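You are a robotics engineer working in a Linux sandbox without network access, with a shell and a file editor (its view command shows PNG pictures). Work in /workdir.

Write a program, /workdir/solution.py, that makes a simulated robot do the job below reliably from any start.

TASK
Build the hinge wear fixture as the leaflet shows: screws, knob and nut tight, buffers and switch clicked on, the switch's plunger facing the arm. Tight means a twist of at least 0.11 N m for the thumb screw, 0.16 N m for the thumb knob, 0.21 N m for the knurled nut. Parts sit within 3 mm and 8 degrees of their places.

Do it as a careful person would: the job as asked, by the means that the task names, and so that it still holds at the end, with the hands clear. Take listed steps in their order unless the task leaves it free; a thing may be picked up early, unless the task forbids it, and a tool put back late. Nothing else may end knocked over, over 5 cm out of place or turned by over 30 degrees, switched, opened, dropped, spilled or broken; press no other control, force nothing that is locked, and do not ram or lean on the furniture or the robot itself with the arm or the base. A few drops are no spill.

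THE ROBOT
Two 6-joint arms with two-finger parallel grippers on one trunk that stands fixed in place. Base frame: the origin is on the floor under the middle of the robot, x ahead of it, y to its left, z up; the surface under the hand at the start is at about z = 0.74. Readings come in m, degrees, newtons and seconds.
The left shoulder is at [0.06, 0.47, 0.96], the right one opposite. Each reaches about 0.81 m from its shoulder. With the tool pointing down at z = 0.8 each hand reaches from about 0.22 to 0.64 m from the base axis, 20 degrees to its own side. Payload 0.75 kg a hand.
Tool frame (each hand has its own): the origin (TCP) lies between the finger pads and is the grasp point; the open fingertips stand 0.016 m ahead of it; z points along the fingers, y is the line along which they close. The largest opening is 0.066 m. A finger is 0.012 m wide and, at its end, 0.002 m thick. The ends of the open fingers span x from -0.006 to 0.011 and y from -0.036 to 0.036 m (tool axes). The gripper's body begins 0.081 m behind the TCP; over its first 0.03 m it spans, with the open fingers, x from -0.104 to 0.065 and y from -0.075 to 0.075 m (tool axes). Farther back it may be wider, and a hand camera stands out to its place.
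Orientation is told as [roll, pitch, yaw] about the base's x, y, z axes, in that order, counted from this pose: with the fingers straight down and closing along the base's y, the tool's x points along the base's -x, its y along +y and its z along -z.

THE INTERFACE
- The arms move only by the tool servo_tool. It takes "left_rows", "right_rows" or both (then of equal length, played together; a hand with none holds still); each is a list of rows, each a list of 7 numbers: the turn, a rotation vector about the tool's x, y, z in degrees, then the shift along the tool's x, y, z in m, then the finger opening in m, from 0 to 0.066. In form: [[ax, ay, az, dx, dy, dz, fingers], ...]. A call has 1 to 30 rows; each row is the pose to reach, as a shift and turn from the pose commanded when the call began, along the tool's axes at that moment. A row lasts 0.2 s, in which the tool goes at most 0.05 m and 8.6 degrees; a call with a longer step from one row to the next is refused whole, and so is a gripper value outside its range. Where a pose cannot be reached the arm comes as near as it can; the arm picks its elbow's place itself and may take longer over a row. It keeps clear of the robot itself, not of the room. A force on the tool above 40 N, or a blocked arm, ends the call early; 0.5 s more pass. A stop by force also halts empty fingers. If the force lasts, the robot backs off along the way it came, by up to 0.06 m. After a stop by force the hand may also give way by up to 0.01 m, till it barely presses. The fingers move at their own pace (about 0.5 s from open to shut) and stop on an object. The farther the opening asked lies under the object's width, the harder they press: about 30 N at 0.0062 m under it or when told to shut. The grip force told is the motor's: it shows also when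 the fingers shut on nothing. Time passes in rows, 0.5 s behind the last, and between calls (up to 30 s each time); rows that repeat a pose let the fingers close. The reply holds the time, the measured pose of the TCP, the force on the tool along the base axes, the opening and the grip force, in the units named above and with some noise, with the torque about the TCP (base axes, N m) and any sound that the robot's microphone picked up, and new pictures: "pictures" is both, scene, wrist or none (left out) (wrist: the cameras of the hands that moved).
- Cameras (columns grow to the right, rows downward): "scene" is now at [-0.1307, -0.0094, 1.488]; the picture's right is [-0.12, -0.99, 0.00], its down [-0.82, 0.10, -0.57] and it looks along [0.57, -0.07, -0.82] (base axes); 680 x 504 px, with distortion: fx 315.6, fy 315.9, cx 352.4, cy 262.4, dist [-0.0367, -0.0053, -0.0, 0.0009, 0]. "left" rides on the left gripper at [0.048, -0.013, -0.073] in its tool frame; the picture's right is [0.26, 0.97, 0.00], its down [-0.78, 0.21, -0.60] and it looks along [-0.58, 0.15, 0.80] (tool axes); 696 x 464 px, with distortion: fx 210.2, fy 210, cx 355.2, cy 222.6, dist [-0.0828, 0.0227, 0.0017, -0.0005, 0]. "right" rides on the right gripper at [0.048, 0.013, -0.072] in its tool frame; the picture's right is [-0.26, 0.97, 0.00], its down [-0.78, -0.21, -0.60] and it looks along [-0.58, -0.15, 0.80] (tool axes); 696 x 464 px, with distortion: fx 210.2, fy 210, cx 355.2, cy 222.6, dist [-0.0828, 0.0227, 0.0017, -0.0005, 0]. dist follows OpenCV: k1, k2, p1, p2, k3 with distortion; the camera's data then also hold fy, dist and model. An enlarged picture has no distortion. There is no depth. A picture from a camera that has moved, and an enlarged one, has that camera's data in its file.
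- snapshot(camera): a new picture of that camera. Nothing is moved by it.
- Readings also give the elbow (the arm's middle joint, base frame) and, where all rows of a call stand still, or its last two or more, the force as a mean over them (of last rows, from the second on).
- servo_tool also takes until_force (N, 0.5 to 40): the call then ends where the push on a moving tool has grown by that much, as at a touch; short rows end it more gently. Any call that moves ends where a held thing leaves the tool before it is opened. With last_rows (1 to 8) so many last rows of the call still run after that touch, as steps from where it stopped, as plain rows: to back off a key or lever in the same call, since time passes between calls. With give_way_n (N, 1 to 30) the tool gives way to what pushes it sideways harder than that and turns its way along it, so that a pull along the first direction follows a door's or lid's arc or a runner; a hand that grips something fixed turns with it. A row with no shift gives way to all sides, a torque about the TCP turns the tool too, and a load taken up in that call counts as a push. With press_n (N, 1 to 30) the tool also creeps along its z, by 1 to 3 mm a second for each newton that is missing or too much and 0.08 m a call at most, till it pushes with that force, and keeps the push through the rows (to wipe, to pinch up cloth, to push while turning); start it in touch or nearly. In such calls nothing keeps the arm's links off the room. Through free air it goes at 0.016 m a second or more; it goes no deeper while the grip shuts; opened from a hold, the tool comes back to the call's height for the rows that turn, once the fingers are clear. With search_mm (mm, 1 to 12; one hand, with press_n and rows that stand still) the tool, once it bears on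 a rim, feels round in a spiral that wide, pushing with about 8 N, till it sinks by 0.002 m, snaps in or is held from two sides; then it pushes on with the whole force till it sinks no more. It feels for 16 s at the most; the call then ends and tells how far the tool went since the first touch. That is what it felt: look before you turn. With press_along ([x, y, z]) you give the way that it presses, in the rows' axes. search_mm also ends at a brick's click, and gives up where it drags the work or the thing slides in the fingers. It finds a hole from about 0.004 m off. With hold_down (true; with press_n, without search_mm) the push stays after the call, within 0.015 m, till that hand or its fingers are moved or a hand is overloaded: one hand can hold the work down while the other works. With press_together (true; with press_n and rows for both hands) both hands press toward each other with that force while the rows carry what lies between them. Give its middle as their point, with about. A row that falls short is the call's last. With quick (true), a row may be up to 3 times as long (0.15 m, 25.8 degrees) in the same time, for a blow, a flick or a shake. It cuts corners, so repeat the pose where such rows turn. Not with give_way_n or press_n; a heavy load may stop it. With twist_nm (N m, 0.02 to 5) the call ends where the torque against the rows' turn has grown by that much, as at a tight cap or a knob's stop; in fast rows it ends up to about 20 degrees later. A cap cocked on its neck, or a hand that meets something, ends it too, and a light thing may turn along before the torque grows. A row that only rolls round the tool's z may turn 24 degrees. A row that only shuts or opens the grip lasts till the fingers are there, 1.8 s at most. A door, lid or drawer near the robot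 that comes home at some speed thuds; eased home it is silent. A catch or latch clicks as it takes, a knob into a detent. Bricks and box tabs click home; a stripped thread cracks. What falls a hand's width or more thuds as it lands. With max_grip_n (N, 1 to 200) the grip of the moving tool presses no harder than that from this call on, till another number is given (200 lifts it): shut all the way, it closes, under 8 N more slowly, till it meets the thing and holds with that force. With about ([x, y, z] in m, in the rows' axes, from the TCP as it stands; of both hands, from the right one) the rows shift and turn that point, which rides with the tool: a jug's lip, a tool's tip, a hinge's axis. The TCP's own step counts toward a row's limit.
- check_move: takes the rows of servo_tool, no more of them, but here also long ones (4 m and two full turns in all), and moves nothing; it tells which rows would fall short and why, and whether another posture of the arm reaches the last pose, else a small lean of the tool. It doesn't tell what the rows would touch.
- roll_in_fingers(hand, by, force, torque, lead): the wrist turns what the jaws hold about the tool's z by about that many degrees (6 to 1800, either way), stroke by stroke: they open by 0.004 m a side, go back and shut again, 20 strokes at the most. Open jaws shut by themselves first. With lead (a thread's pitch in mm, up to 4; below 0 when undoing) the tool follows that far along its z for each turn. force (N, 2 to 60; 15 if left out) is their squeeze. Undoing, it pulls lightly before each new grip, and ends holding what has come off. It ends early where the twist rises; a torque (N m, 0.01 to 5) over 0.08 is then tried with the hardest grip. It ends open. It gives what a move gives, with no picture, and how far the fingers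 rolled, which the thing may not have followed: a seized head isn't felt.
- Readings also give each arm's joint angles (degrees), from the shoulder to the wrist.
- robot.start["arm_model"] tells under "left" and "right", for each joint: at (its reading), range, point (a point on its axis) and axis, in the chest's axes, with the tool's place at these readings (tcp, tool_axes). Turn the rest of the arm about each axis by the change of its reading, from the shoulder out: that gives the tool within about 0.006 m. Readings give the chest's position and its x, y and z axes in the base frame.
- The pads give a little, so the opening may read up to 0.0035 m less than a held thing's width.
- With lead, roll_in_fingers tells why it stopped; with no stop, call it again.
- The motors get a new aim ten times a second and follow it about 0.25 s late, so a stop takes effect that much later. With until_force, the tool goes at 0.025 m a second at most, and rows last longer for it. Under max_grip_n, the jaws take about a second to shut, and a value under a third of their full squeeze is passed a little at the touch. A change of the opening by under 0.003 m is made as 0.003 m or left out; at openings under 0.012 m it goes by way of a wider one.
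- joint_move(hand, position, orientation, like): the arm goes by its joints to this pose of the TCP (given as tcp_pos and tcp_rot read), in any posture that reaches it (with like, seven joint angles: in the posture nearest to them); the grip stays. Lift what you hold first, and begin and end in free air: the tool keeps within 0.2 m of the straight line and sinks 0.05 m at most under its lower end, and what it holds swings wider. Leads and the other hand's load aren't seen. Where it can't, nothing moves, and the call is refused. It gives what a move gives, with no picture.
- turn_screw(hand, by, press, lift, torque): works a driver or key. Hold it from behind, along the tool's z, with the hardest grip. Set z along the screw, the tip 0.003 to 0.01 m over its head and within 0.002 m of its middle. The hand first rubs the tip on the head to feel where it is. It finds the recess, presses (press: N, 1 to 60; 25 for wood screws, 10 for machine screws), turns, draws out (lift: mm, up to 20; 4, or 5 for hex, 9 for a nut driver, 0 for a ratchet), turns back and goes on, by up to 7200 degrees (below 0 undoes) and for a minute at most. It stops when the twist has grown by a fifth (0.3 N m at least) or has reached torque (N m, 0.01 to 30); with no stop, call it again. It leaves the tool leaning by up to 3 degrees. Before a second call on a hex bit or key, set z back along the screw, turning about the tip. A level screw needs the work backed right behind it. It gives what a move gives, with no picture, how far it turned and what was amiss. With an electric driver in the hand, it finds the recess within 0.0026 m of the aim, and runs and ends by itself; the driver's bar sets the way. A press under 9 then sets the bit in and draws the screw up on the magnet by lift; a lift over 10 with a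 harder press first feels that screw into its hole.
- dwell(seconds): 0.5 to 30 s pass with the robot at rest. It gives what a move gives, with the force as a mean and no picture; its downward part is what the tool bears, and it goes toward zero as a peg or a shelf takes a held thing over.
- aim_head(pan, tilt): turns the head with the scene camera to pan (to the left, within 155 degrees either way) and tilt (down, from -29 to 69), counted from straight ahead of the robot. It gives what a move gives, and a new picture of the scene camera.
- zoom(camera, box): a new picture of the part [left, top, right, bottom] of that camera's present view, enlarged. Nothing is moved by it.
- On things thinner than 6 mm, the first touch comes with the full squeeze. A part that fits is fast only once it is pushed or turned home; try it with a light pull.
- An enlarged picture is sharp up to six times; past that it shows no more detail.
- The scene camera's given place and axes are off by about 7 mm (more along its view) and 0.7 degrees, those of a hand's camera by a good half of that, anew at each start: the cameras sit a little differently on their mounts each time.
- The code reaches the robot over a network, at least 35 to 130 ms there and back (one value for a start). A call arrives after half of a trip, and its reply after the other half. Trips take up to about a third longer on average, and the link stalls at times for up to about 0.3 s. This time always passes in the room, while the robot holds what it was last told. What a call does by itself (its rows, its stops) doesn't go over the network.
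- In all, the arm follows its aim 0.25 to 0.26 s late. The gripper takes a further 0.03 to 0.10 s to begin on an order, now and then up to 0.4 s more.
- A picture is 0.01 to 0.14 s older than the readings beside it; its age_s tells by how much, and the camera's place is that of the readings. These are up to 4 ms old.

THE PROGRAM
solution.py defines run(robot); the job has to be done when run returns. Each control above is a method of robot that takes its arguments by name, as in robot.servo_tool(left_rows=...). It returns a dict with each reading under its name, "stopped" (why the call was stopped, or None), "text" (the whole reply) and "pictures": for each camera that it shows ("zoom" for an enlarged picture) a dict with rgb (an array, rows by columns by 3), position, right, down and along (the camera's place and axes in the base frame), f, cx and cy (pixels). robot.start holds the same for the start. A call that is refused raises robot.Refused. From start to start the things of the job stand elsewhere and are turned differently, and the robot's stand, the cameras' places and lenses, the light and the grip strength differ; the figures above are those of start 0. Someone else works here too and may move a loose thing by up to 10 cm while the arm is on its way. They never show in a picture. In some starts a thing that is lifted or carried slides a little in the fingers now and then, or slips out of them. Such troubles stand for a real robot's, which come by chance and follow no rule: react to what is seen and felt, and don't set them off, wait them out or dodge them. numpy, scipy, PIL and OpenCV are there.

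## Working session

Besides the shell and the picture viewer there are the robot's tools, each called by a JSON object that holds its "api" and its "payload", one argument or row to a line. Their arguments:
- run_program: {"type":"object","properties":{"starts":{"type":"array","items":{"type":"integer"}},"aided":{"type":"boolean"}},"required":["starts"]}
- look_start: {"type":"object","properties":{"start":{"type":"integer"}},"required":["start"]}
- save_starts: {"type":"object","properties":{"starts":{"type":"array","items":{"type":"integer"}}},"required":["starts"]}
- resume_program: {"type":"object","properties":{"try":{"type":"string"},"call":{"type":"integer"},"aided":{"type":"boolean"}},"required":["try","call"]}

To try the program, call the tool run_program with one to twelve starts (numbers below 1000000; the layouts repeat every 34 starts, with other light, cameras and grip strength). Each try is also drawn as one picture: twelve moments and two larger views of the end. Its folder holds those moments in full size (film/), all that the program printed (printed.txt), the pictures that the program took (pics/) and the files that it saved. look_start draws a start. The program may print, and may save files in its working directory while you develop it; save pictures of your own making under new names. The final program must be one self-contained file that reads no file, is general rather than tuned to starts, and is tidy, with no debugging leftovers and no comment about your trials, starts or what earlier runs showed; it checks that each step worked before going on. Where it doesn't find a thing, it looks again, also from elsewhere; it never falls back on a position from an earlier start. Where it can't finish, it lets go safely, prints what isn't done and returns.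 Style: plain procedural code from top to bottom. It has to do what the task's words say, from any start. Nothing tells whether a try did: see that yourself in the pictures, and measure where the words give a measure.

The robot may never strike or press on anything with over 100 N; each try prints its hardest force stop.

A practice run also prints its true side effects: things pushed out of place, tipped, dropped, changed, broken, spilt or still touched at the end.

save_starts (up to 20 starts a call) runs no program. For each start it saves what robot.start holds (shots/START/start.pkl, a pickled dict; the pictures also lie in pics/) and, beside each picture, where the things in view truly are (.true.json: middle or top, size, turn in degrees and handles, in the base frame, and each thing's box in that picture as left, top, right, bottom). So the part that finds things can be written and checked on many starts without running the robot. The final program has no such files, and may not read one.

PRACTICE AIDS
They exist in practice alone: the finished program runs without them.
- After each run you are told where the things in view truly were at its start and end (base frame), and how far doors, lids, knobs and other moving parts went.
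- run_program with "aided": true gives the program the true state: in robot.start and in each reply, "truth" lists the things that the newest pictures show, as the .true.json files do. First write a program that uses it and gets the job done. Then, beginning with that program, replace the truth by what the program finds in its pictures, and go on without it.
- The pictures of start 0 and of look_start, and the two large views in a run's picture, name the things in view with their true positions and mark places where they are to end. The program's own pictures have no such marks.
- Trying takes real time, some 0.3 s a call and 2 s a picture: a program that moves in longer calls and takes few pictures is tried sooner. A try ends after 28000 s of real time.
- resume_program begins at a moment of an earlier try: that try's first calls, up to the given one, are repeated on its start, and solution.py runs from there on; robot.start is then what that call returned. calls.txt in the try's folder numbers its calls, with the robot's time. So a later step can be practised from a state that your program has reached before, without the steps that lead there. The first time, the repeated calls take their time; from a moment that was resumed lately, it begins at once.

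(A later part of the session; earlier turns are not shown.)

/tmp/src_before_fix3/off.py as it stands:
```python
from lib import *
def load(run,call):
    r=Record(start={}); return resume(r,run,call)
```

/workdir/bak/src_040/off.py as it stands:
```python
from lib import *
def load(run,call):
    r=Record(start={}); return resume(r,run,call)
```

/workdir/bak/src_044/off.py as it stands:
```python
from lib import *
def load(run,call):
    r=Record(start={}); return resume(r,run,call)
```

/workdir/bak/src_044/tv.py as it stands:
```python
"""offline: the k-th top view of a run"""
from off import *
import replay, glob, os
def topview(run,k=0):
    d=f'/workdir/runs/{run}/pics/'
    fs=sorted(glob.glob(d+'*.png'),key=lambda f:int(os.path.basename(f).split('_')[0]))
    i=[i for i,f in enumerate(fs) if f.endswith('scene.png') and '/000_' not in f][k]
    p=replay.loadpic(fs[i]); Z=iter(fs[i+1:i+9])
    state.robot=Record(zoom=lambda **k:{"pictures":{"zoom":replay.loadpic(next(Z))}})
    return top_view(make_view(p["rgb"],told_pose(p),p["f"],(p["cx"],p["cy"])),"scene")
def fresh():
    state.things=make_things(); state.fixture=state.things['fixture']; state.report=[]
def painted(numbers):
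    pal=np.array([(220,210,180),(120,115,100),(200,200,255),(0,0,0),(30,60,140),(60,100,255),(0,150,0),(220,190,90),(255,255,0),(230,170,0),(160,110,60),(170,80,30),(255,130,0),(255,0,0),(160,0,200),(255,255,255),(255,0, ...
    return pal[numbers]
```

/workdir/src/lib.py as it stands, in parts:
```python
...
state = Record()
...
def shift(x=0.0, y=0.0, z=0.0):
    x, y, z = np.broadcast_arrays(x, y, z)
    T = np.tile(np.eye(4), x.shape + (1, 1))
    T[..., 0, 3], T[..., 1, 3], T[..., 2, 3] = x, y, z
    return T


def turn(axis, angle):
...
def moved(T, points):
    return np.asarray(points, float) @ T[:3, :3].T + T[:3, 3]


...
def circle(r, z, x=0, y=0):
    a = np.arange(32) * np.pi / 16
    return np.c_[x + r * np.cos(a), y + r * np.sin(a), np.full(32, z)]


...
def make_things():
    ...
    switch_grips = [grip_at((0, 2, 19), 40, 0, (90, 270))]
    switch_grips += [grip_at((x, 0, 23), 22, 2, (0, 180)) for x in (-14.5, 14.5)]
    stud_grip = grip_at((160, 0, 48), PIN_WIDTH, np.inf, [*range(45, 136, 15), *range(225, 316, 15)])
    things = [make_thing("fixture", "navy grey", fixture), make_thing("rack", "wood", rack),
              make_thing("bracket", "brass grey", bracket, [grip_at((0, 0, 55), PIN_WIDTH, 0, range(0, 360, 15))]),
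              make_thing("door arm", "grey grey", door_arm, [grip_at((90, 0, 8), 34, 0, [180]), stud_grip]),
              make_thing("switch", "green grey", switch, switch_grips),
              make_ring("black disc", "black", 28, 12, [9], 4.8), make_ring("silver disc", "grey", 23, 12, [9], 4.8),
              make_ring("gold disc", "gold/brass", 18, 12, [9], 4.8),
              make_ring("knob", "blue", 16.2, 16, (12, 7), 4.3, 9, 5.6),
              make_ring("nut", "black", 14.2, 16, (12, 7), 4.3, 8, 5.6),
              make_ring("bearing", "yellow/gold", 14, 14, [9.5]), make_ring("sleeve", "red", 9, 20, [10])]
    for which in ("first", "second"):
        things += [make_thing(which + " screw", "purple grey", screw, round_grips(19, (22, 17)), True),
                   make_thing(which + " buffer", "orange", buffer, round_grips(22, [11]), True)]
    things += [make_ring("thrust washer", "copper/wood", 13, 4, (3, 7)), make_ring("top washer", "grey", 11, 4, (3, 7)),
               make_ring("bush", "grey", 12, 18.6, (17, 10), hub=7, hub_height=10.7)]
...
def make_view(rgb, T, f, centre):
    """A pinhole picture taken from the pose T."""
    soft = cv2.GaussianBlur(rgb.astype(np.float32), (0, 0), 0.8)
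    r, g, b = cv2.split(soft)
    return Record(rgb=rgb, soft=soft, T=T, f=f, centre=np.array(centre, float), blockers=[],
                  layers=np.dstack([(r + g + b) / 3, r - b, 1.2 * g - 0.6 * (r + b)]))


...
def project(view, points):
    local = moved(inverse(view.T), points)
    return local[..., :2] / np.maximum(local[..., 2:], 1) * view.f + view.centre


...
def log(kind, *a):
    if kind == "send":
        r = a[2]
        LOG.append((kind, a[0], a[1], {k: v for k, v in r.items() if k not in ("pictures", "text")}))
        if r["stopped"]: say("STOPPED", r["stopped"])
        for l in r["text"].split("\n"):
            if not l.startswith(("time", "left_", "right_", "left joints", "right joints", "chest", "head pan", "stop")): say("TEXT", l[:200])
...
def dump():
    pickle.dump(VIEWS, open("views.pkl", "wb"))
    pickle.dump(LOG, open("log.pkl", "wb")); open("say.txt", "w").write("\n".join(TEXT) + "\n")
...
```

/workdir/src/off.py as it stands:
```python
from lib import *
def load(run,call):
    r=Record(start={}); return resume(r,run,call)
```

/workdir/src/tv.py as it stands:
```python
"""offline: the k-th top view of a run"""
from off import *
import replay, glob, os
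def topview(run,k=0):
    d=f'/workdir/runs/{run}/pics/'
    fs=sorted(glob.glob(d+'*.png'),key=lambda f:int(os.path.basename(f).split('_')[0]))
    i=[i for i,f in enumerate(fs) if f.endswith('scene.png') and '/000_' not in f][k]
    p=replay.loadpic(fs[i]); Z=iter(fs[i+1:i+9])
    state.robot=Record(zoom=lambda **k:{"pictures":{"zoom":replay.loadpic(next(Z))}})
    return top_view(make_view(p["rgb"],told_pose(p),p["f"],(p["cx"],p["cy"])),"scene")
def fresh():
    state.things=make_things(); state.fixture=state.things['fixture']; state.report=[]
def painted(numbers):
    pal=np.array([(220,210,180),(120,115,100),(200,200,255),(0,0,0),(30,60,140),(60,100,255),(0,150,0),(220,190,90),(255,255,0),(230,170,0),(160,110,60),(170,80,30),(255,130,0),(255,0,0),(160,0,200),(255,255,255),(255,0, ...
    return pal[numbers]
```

View /tmp/m.png

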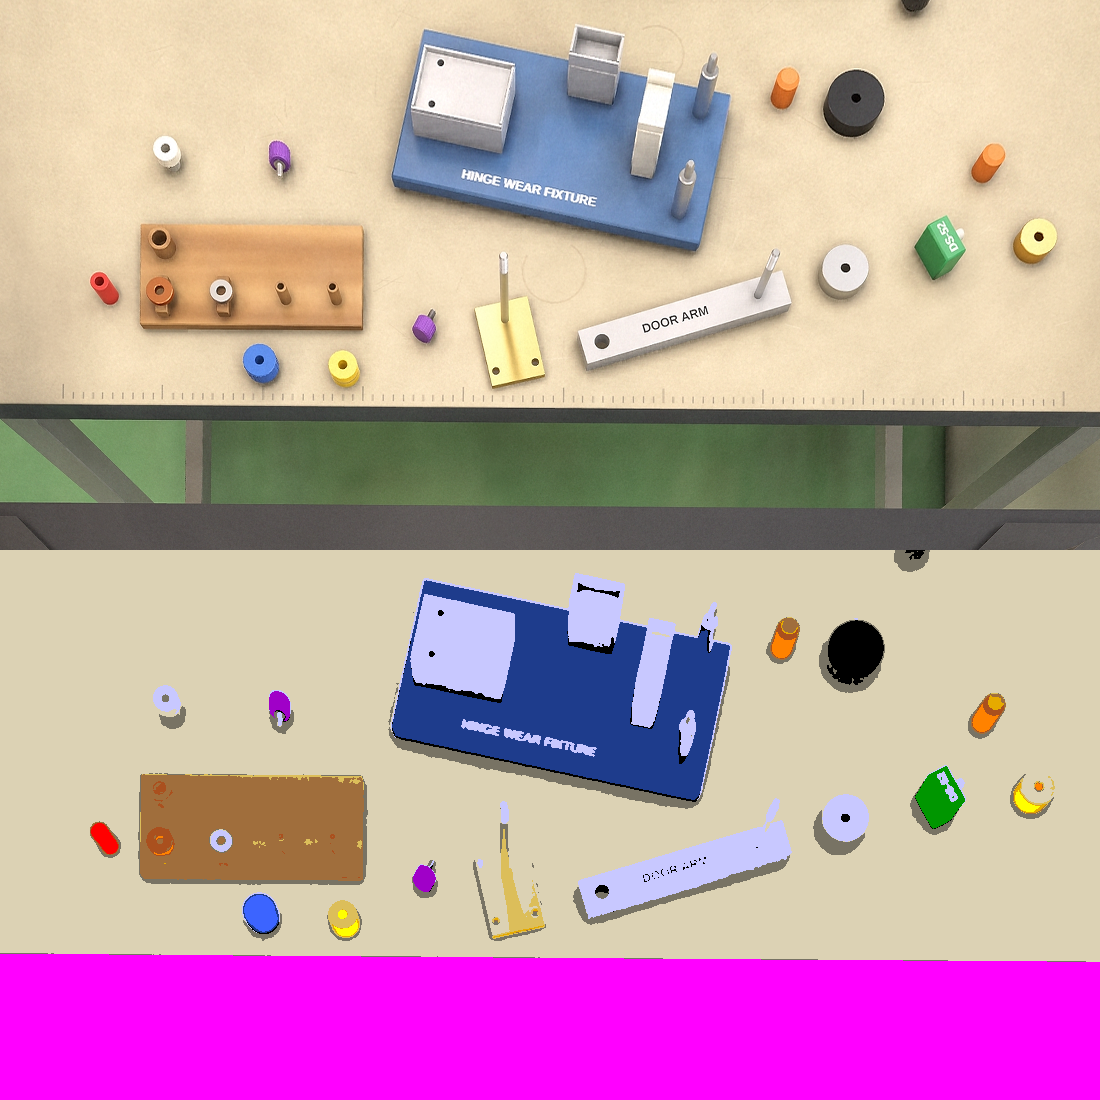

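```bash
cd /workdir/src; cat > t.py <<'E'
from tv import *
import tv, lib, re, pickle
told=lib.told_pose
data=[]
for d in sorted(glob.glob('/workdir/runs/0[34]*_*')):
    run=d.split('/')[-1]
    if run[:3] not in ('036','037','038','039','040','044'): continue
    try:
        ck=min(int(re.search(r'ck_(\d+)',f)[1]) for f in glob.glob(d+'/ck_*.pkl'))
        th=load(run,ck)
    except Exception as e: print(run,e); continue
    err=state.scene_error; tv.told_pose=lambda p: err@told(p)
    v=topview(run,1)
    data.append((run,v.rgb,v.T,v.f,v.centre,{n:t.T for n,t in th.items()}))
pickle.dump(data,open('/tmp/tops.pkl','wb')); print(len(data),sorted(set(int(d[0].split('start')[1]) for d in data)))
E
python t.py; cat > t.py <<'E'
from off import *
import pickle
data=pickle.load(open('/tmp/tops.pkl','rb')); seen=set(); tiles=[]
th=make_things()
M=np.array([[1 / 3, 1, -0.5], [1 / 3, -1, -0.5], [1 / 3, 0, 1]])
for run,rgb,T,f,c,P in data:
    n=int(run.split('start')[1])
    if n in seen: continue
    seen.add(n); v=make_view(rgb,T,f,c)
    if n==21: P['bracket']=shift(405,5,0)@turn('z',13); P['gold disc']=shift(488,-521,0)
    out=[]; row=[]
    for name,pts,r in (('bracket',[(-35,0,5),(-10,18,5),(-10,-18,5),(-35,18,5),(-35,-18,5)],55),('gold disc',circle(11,12)[::6],26),('bearing',circle(9,14)[::6],21)):
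        if P[name] is None: out.append('-'); row.append(np.zeros((60,60,3),np.uint8)); continue
        px=project(v,moved(P[name],pts)).round().astype(int); cen=project(v,moved(P[name],th[name].solids[0].middle)).round().astype(int)
        col=v.soft[px[:,1],px[:,0]]
        area=v.soft[max(cen[1]-90,0):cen[1]+90,max(cen[0]-90,0):cen[0]+90].reshape(-1,3); tab=np.median(area,0)
        rel=np.median(np.log(col+8)@M-np.log(tab+8)@M,0)
        out.append('%5.2f %5.2f %5.2f'%tuple(rel)+' %3d %3d %3d'%tuple(np.median(col,0)))
        row.append(cv2.resize(rgb[cen[1]-r:cen[1]+r,cen[0]-r:cen[0]+r],(60,60)))
    if float(out[0][:5])>-0.1 or n==21: print(n,' | '.join(out),'tab',tab.round())
    t=np.hstack(row); cv2.putText(t,str(n),(0,10),0,0.4,(255,0,0),1); tiles.append(t)
while len(tiles)%8: tiles.append(0*tiles[0])
cv2.imwrite('/tmp/m.png',np.vstack([np.hstack(tiles[i:i+8]) for i in range(0,len(tiles),8)])[...,::-1])
E
python t.py
```

```text
60 [0, 1, 3, 4, 5, 6, 8, 9, 10, 11, 12, 14, 15, 16, 17, 19, 20, 21, 22, 23, 24, 25, 26, 27, 28, 29, 30, 31, 34, 35, 36, 37, 38, 39, 40, 41, 42, 43, 44, 45, 46, 47, 48, 49, 50, 51, 52, 53, 75]
0 -0.08  0.05 -0.35 201 185 114 |  0.11  0.06 -0.39 249 229 138 |  0.03  0.01 -0.71 243 224  94 tab [183. 170. 152.]
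12 -0.05  0.04 -0.31 188 171 112 | -0.40  0.17 -0.65 155 124  60 |  0.15 -0.04 -0.71 219 191  62 tab [149. 125.  90.]
4 -0.08  0.04 -0.33 210 192 117 | -0.36  0.16 -0.62 182 148  71 | -0.17  0.08 -0.99 240 212  64 tab [195. 187. 159.]
5  0.02  0.02 -0.27 254 231 146 | -0.34  0.15 -0.58 211 167  81 | -0.10 -0.00 -0.67 254 235  98 tab [224. 207. 176.]
6 -0.02  0.05 -0.30 213 191 124 | -0.12  0.15 -0.57 230 186  95 | -0.06  0.07 -0.77 246 214  87 tab [194. 181. 160.]
9  0.00  0.02 -0.21 253 244 173 |  0.03  0.03 -0.25 253 241 166 | -0.10  0.00 -0.58 254 248 120 tab [231. 226. 202.]
11  0.01  0.04 -0.30 221 203 129 | -0.03  0.12 -0.52 242 204 107 | -0.02  0.06 -0.70 246 221  94 tab [192. 184. 159.]Traceback (most recent call last):
  File "/workdir/src/t.py", line 20, in <module>
    if float(out[0][:5])>-0.1 or n==21: print(n,' | '.join(out),'tab',tab.round())
       ~~~~~^^^^^^^^^^^^
ValueError: could not convert string to float: '-'
```

View /tmp/m.png

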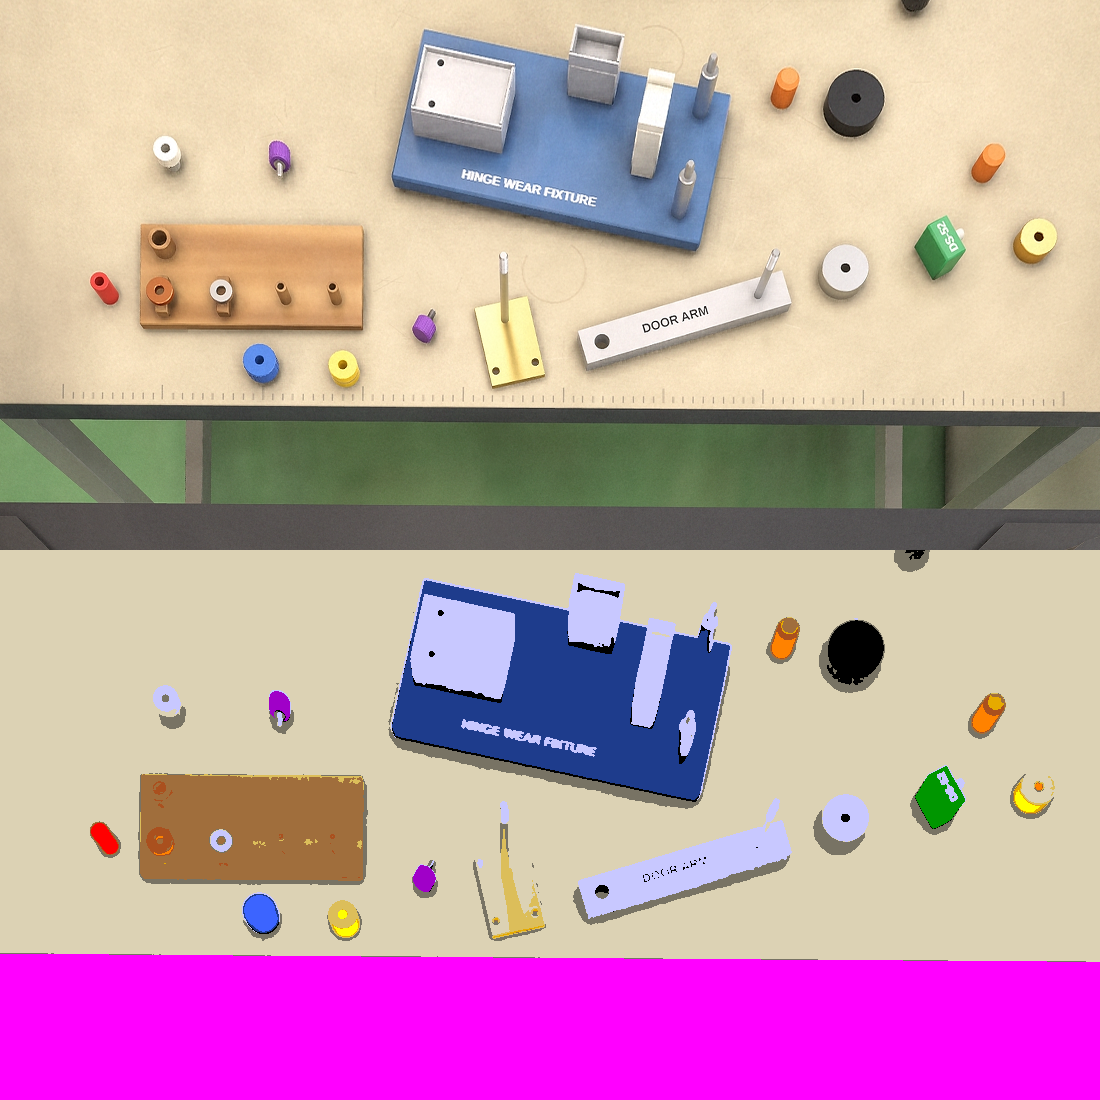

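```bash
cd /workdir/src; wc -l p*.py; cat p7_survey.py
```

```text
   134 p1_geom.py
   103 p2_shapes.py
   151 p3_fit.py
   243 p4_arm.py
   121 p5_calib.py
   255 p6_plan.py
   269 p7_survey.py
   312 p8_handle.py
   523 p9_job.py
  2111 total


# --------------------------------------------------------------------------------------- survey

# Colours against that of the table, as logarithms: brightness, red over green, blue over both.
COLOURS = {"table": (0, 0, 0), "shade": (-0.45, 0.01, -0.02), "grey": (0, -0.06, 0.17), "black": (-1, -0.07, 0.18),
           "navy": (-0.4, -0.28, 0.56), "blue": (-0.4, -0.48, 0.9), "green": (-0.6, -0.6, 0.03),
           "brass": (-0.1, 0.05, -0.34), "yellow": (-0.3, 0.11, -0.92), "gold": (-0.25, 0.17, -0.59),
           "wood": (-0.45, 0.22, -0.31), "copper": (-0.6, 0.44, -0.53), "orange": (-0.55, 0.52, -0.85),
           "red": (-0.8, 0.95, -0.47), "purple": (-0.45, 0.42, 0.6), "white": (0.28, -0.02, 0.06)}
COLOUR_NUMBERS = {name: number for number, name in enumerate(COLOURS)}
TAKEN = -1
LIKELY, SURE = 0.9, 1.3  # scores of a match
LEAFLET_HEIGHT = 280
DECK_EDGE, DECK_HEIGHT = 208, 62
SADDLE_HEIGHT = 16
# The rolls and pitches at which a part that is not round may lie when it is not upright.
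TUMBLES = {"bracket": [(20, 0), (-20, 0), (0, 15), (0, -15), (105, 0), (-105, 0), (0, 99), (0, -124)],
           "door arm": [(20, 0), (-20, 0), (0, 9), (0, -9), (101, 0), (-101, 0)],
           "switch": [(90, 0), (-90, 0), (180, 0), (35, 0), (-35, 0), (0, 25), (0, -25), (0, 90), (0, -90)]}


def top_view(lens, camera):
    """Enlarged pictures of the table, joined to one as from straight above with a pixel for each mm."""
    eye, size = lens.T[:3, 3], np.array(lens.rgb.shape[1::-1])
    above = Record(T=shift(*eye) @ turn("z", -90) @ turn("x", 180), f=eye[2], centre=map_pixels(eye))
    pixels = project(lens, box(150, 880, -760, 760, 0, 0))
    low, high = np.maximum(pixels.min(0), 0), np.minimum(pixels.max(0), size)
    tile = (high - low) / [4, 2] + 8
    total, weights = 0, 1e-6
    for corner in np.transpose(grid(np.linspace(low[0], high[0] - tile[0], 4), (low[1], high[1] - tile[1]))):
        view = zoomed(camera, np.r_[corner, corner + tile], lens.T)
        rays = np.array([[1, 0, -view.centre[0]], [0, 1, -view.centre[1]], [0, 0, view.f]])
        H = [[above.f, 0, above.centre[0]], [0, above.f, above.centre[1]], [0, 0, 1]] \
            @ (inverse(above.T) @ view.T)[:3, :3] @ rays
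        rows, columns = (np.minimum(np.arange(n), np.arange(n)[::-1]) for n in view.rgb.shape[:2])
        weight = cv2.warpPerspective(np.minimum.outer(rows, columns).astype(np.float32), H, MAP_SIZE)[..., None]
        total = total + weight * cv2.warpPerspective(view.rgb, H, MAP_SIZE, flags=cv2.INTER_CUBIC)
        weights = weights + weight
    return make_view((total / weights).astype(np.uint8), above.T, above.f, above.centre)


def colour_numbers(view):
    """The nearest known colour for each pixel of a top view; off the table, the pixels count as taken."""
    colours = np.log(view.soft + 8) @ np.array([[1 / 3, 1, -0.5], [1 / 3, -1, -0.5], [1 / 3, 0, 1]], np.float32)
    small, lit = colours[::4, ::4], view.layers[::4, ::4, 0] > 60
    table = np.median(small[40:130, 40:340][lit[40:130, 40:340]], axis=0)
    for tolerance in (2.5, 1.5, 1):
        bare = length((small - table) / [0.14, 0.025, 0.04], axis=2)[..., None] < tolerance
        sums = sum(cv2.GaussianBlur(np.dstack([small * bare, bare]), (0, 0), s) * k for s, k in ((8, 1), (40, 0.05)))
        table = sums[..., :3] / (sums[..., 3:] + 1e-9)
    colours = (colours - cv2.resize(table, MAP_SIZE)) * np.float32([0.25, 1.4, 1])
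    known = np.float32(list(COLOURS.values())) * np.float32([0.25, 1.4, 1])
    numbers = (2 * colours @ known.T - (known ** 2).sum(1)).argmax(2).astype(np.int8)
    numbers[numbers == COLOUR_NUMBERS["white"]] = COLOUR_NUMBERS["grey"]
    bare = max(patches(length(colours, axis=2) < 0.06, 15), key=cv2.contourArea)
    numbers[paint(np.zeros(numbers.shape, np.uint8), bare, 1) == 0] = TAKEN
    return numbers


def coloured(numbers, colours):
    return np.isin(numbers, [COLOUR_NUMBERS[colour] for colour in colours.split("/")])


def patches(mask, width):
    """The outlines of the mask's areas that are wider than the width, holes counted in."""
    def outlines(image):
        return cv2.findContours(image, cv2.RETR_EXTERNAL, cv2.CHAIN_APPROX_SIMPLE)[0]

    whole = cv2.drawContours(np.zeros(mask.shape, np.uint8), outlines(mask.astype(np.uint8)), -1, 1, cv2.FILLED)
    kernel = cv2.getStructuringElement(cv2.MORPH_ELLIPSE, (width, width))
    return [points[:, 0] for points in outlines(cv2.morphologyEx(whole, cv2.MORPH_OPEN, kernel))]


def sketch(view, thing, T):
    """The thing's silhouette, with 1 for its main colour and 2 for the other, and where that begins in the view."""
    pieces = sorted(thing.solids, key=lambda piece: moved(T, piece.middle)[2])
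    pixels = [project(view, moved(T, piece.points)) for piece in pieces]
    low = np.floor(np.vstack(pixels).min(0)).astype(int) - 5
    image = np.zeros((np.ceil(np.vstack(pixels).max(0)).astype(int) + 6 - low)[::-1], np.uint8)
    for piece, points in zip(pieces, pixels):
        paint(image, points - low, 1 if piece is thing.solids[0] else len(thing.colours))
    return image, low


def window(low, shape):
    return np.ix_(*(np.clip(np.arange(a, a + n), 0, most - 1) for a, n, most in zip(low[::-1], shape, MAP_SIZE[::-1])))


def likeness(view, thing, T, reach):
    """How well the colours of a top view match the thing near the pose, and the pose that matches best."""
    image, low = sketch(view, thing, T)
    numbers = view.numbers[window(low - reach, np.add(image.shape, 2 * reach))]
    main, other, bare = (np.float32(coloured(numbers, c)) for c in (thing.colours[0], thing.colours[-1], "table"))
    other *= 5 if thing.name == "switch" else 1
    kernel = np.ones((3, 3))
    core = cv2.erode(np.uint8(image == 1), kernel)
    rim = (cv2.dilate(image, kernel, iterations=4) > 0) & (cv2.dilate(image, kernel) == 0)
    scores = sum(cv2.matchTemplate(seen, np.float32(where), cv2.TM_CCORR)
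                 for seen, where in ((main - bare / 2, core), (other - bare / 4, image == 2), (-main, rim)))
    row, column = np.unravel_index(scores.argmax(), scores.shape)
    scale = 1 - moved(T, thing.middle)[2] / view.f
    return scores.max() / (core.sum() + np.sum(image == 2)), shift((reach - row) * scale, (reach - column) * scale) @ T


def take_out(view, thing, bears):
    """Marks the pixels that the thing accounts for: where it may bear others, only those of its colour."""
    image, low = sketch(view, thing, thing.T)
    area = window(low, image.shape)
    numbers = view.numbers[area]
    for k, colour in enumerate(thing.colours):
        near = cv2.dilate(np.uint8(image == k + 1), np.ones((5, 5))) > 0
        numbers[near & coloured(numbers, colour) if bears or (k == 0 and not thing.width) else near] = TAKEN
    view.numbers[area] = numbers


def rested(view, thing, T):
    """The pose, moved along the line of sight till the thing rests on what is under it."""
    eye, points = view.T[:3, 3], np.vstack([corners(thing.solids), thing.middle * [1, 1, 0]])
    for _ in range(2):
        at, ray = moved(T, points), eye - moved(T, thing.middle)
        T = shift(*ray / ray[2] * (view.ground[map_cells(at)] - at[:, 2]).max()) @ T
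    return T


def attitudes(thing):
    """The ways in which the thing may lie, and how unlikely each is."""
    if not thing.round:
        ways = [(yaw, 0, 0) for yaw in range(0, 360, 4)]
        ways += [(yaw, roll, pitch) for yaw in range(0, 360, 12) for roll, pitch in TUMBLES.get(thing.name, ())]
        yaws, rolls, pitches = np.transpose(ways)
        return turn("z", yaws) @ turn("x", rolls) @ turn("y", pitches), 0.15 * ((rolls != 0) | (pitches != 0))
    yaws, tilts = grid(range(0, 360, 15), range(0, 91 if thing.even else 181, 15))
    possible = ((yaws == 0) | (tilts % 180 > 0)) & (thing.stands | (tilts > 40))
    yaws, tilts = yaws[possible], tilts[possible]
    return turn("z", yaws) @ turn("y", tilts), 0.11 * (tilts % 90 > 0) + 0.05 * (tilts != 90 * (not thing.stands))


def find(view, thing, least):
    """Looks for the thing all over a top view; gives its poses that score above the least, the best one first."""
    main = np.float32(coloured(view.numbers, thing.colours[0]))
    size = np.sqrt(np.prod(np.sort(np.ptp(thing.solids[0].points, axis=0))[1:]))
    density = cv2.blur(cv2.blur(main, (int(size * 0.7),) * 2), (int(size * 0.5),) * 2)
    if "washer" in thing.name:
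        density *= 1 + cv2.dilate(np.uint8(view.ground == SADDLE_HEIGHT), np.ones((31, 31)))
    turns, doubts = attitudes(thing)
    found = []
    for enough in (1.75, 1.75, 1.75, 1.75, 1.3, 1.3, 1.3, 1.3):
        row, column = np.unravel_index(density.argmax(), density.shape)
        if density[row, column] < 0.15 or any(entry[0] > enough for entry in found):
            break
        cv2.circle(density, (int(column), int(row)), int(size), 0, cv2.FILLED)
        starts = shift(880 - row, 760 - column) @ turns @ shift(*-thing.solids[0].middle)
        matches = [likeness(view, thing, rested(view, thing, T), int(0.35 * size + 6) + 60 * (thing.name == "door arm"))
                   for T in starts]
        scores = np.array([score for score, _ in matches]) - doubts
        if scores.max() < 0.2:
            continue
        scores += thing.round * (lean(turns) % 180 < 1)
        for _ in range(12 if thing.round else 4):
            k = scores.argmax()
            T, tip = rested(view, thing, matches[k][1]), 5 if doubts[k] > 0.1 else 0.1
            errors = freedom(moved(T, thing.middle), (tip, tip, 4), (4, 4, 4))
            edges = fit(view, thing.shape, T, errors, 10, (3, 2, 1.5, 1, 0.7, 0.5))
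            on_saddle = "washer" in thing.name and abs(T[2, 3] - SADDLE_HEIGHT) < 1 and doubts[k] == 0
            in_vain = sum(length(moved(T, thing.middle)[:2] - place[:2]) < 20 for place in thing.sought_at)
            score = likeness(view, thing, edges.T, 1)[0] + edges.support - doubts[k] + on_saddle / 2 - in_vain / 5
            found.append((score, rested(view, thing, tidied(thing, edges.T))))
            found[-1] += (likeness(view, thing, edges.T, 1)[0], edges.support) #D
            scores[differences(thing, turns, turns[k]) < 20] = -1
    found.sort(key=lambda entry: -entry[0])
    state.scores = np.array([(f[0], f[2], f[3], lean(f[1])) for f in found]) #D
    found = [f[:2] for f in found] #D
    return [T for score, T in found if score > max(least, found[0][0] - 0.25)]


def differences(thing, poses, T):
    """By how many degrees the thing lies otherwise in the poses than in T."""
    return np.max([angle_between(poses[..., :3, k], T[:3, k]) for k in ((2,) if thing.round else (0, 2))], axis=0)


def note_surroundings(view):
    """Notes the robot's deck, and the leaflet and whatever else stands at the back, as obstacles."""
    state.surroundings = np.zeros(MAP_SIZE[::-1], np.float32)
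    lines = cv2.morphologyEx(np.log(view.layers[..., 0] + 8), cv2.MORPH_GRADIENT, np.ones((3, 3))) > 0.15
    lines &= cv2.dilate(np.uint8(view.numbers == TAKEN), np.ones((15, 15))) == 0
    marked = lines | (view.numbers > COLOUR_NUMBERS["shade"])
    for points in patches(np.pad(marked, ((1, 0), (0, 0)), constant_values=True), 61):
        if points[:, 1].min() < 5:
            paint(state.surroundings, points, LEAFLET_HEIGHT)
    state.surroundings = cv2.dilate(state.surroundings, np.ones((11, 11)))
    paint(state.surroundings, map_pixels(box(0, DECK_EDGE, -760, 760, 0, 0)), DECK_HEIGHT)


def read_table(view, whole, least=LIKELY):
    """Finds the things that have no known place in a top view.

    In a reading of the whole table, the fixture is among them. Any other one also seeks on top of what is built.
    """
    state.report = [] #D
    view.numbers, view.ground = colour_numbers(view), np.zeros(MAP_SIZE[::-1], np.float32)
    if whole:
        state.spare = cv2.distanceTransform(np.uint8(view.numbers != TAKEN), cv2.DIST_L2, 3)
    for thing in sorted(state.things.values(), key=lambda thing: thing.T is None and thing is not state.fixture):
        if thing is state.fixture and whole:
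            poses = find(view, thing, least)
            if not poses:
                raise Trouble("the fixture is not to be seen")
            thing.T = poses[0] if thing.T is None else thing.T
            move_fixture(poses[0])
        elif thing.T is None:
            thing.guesses = find(view, thing, least)
            if not thing.guesses:
                continue
            thing.T = thing.guesses[0]
        state.report.append((thing.name, state.scores)) #D
        bears = not whole and (thing is state.fixture or thing.base)
        take_out(view, thing, bears)
        view.blockers.append((thing.shape, thing.T, 1.0))
        if bears or not thing.width:
            view.ground = np.maximum(view.ground, cv2.erode(height_map([thing]), np.ones((5, 5))))
        if thing is state.fixture:
            if whole:
                note_surroundings(view)
            view.numbers[state.surroundings > 0] = TAKEN


def scene_view():
    park(*HANDS)
    pan = (0, 15, -15)[state.setbacks % 3] if state.fixture.T is None else 0
    picture = state.robot.aim_head(pan=pan, tilt=55)["pictures"]["scene"]
    T = state.scene_error @ told_pose(picture)
    return top_view(make_view(picture["rgb"], T, picture["f"], (picture["cx"], picture["cy"])), "scene")


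def survey():
    """Finds the fixture and all loose things anew."""
    view = scene_view()
    for thing in placed(state.fixture):
        thing.T = thing.T if thing.base else None
    read_table(view, True)
    if len(placed()) < len(state.things):
        read_table(view, False, SURE)
    first, second = state.things["first screw"], state.things["second screw"]
    if not first.base and second.T is not None and centre(second)[2] > STEPS["bracket"].seat[2, 3]:
        # A screw that has fallen on the bracket is in the other one's way, so it goes in first.
        first.T, first.guesses, second.T, second.guesses = second.T, second.guesses, first.T, first.guesses
    show_table(view) #D


def look_for(thing):
    """Looks for a thing that the head's camera has missed, from above with the hands' cameras."""
    views = []
    for hand, x, y in product(HANDS, (420, 560), (80, 330)):
        if thing.T is None:
            arm = state.arms[hand]
            tools = tool_poses(*grid(range(-90, 91, 15), (15, 30), range(0, 360, 15)))
            tools[:, :3, 3] = [x, y * np.sign(SHOULDER[hand][1]), 340] - (tools @ arm.mount)[:, :3, 3]
            bring_over(hand, tools[np.argmin(posture_costs(hand, tools, 0) - lean(tools @ arm.mount) / 5)])
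            arm.lens.T = camera_pose(hand)
            views.append(top_view(arm.lens, hand))
            read_table(views[-1], False, SURE)
            show_table(views[-1]) #D
    for view in views:
        if thing.T is None:
            read_table(view, False)
            show_table(view) #D
    if thing.T is None:
        raise Trouble(f"the {thing.name} is nowhere to be seen")
```

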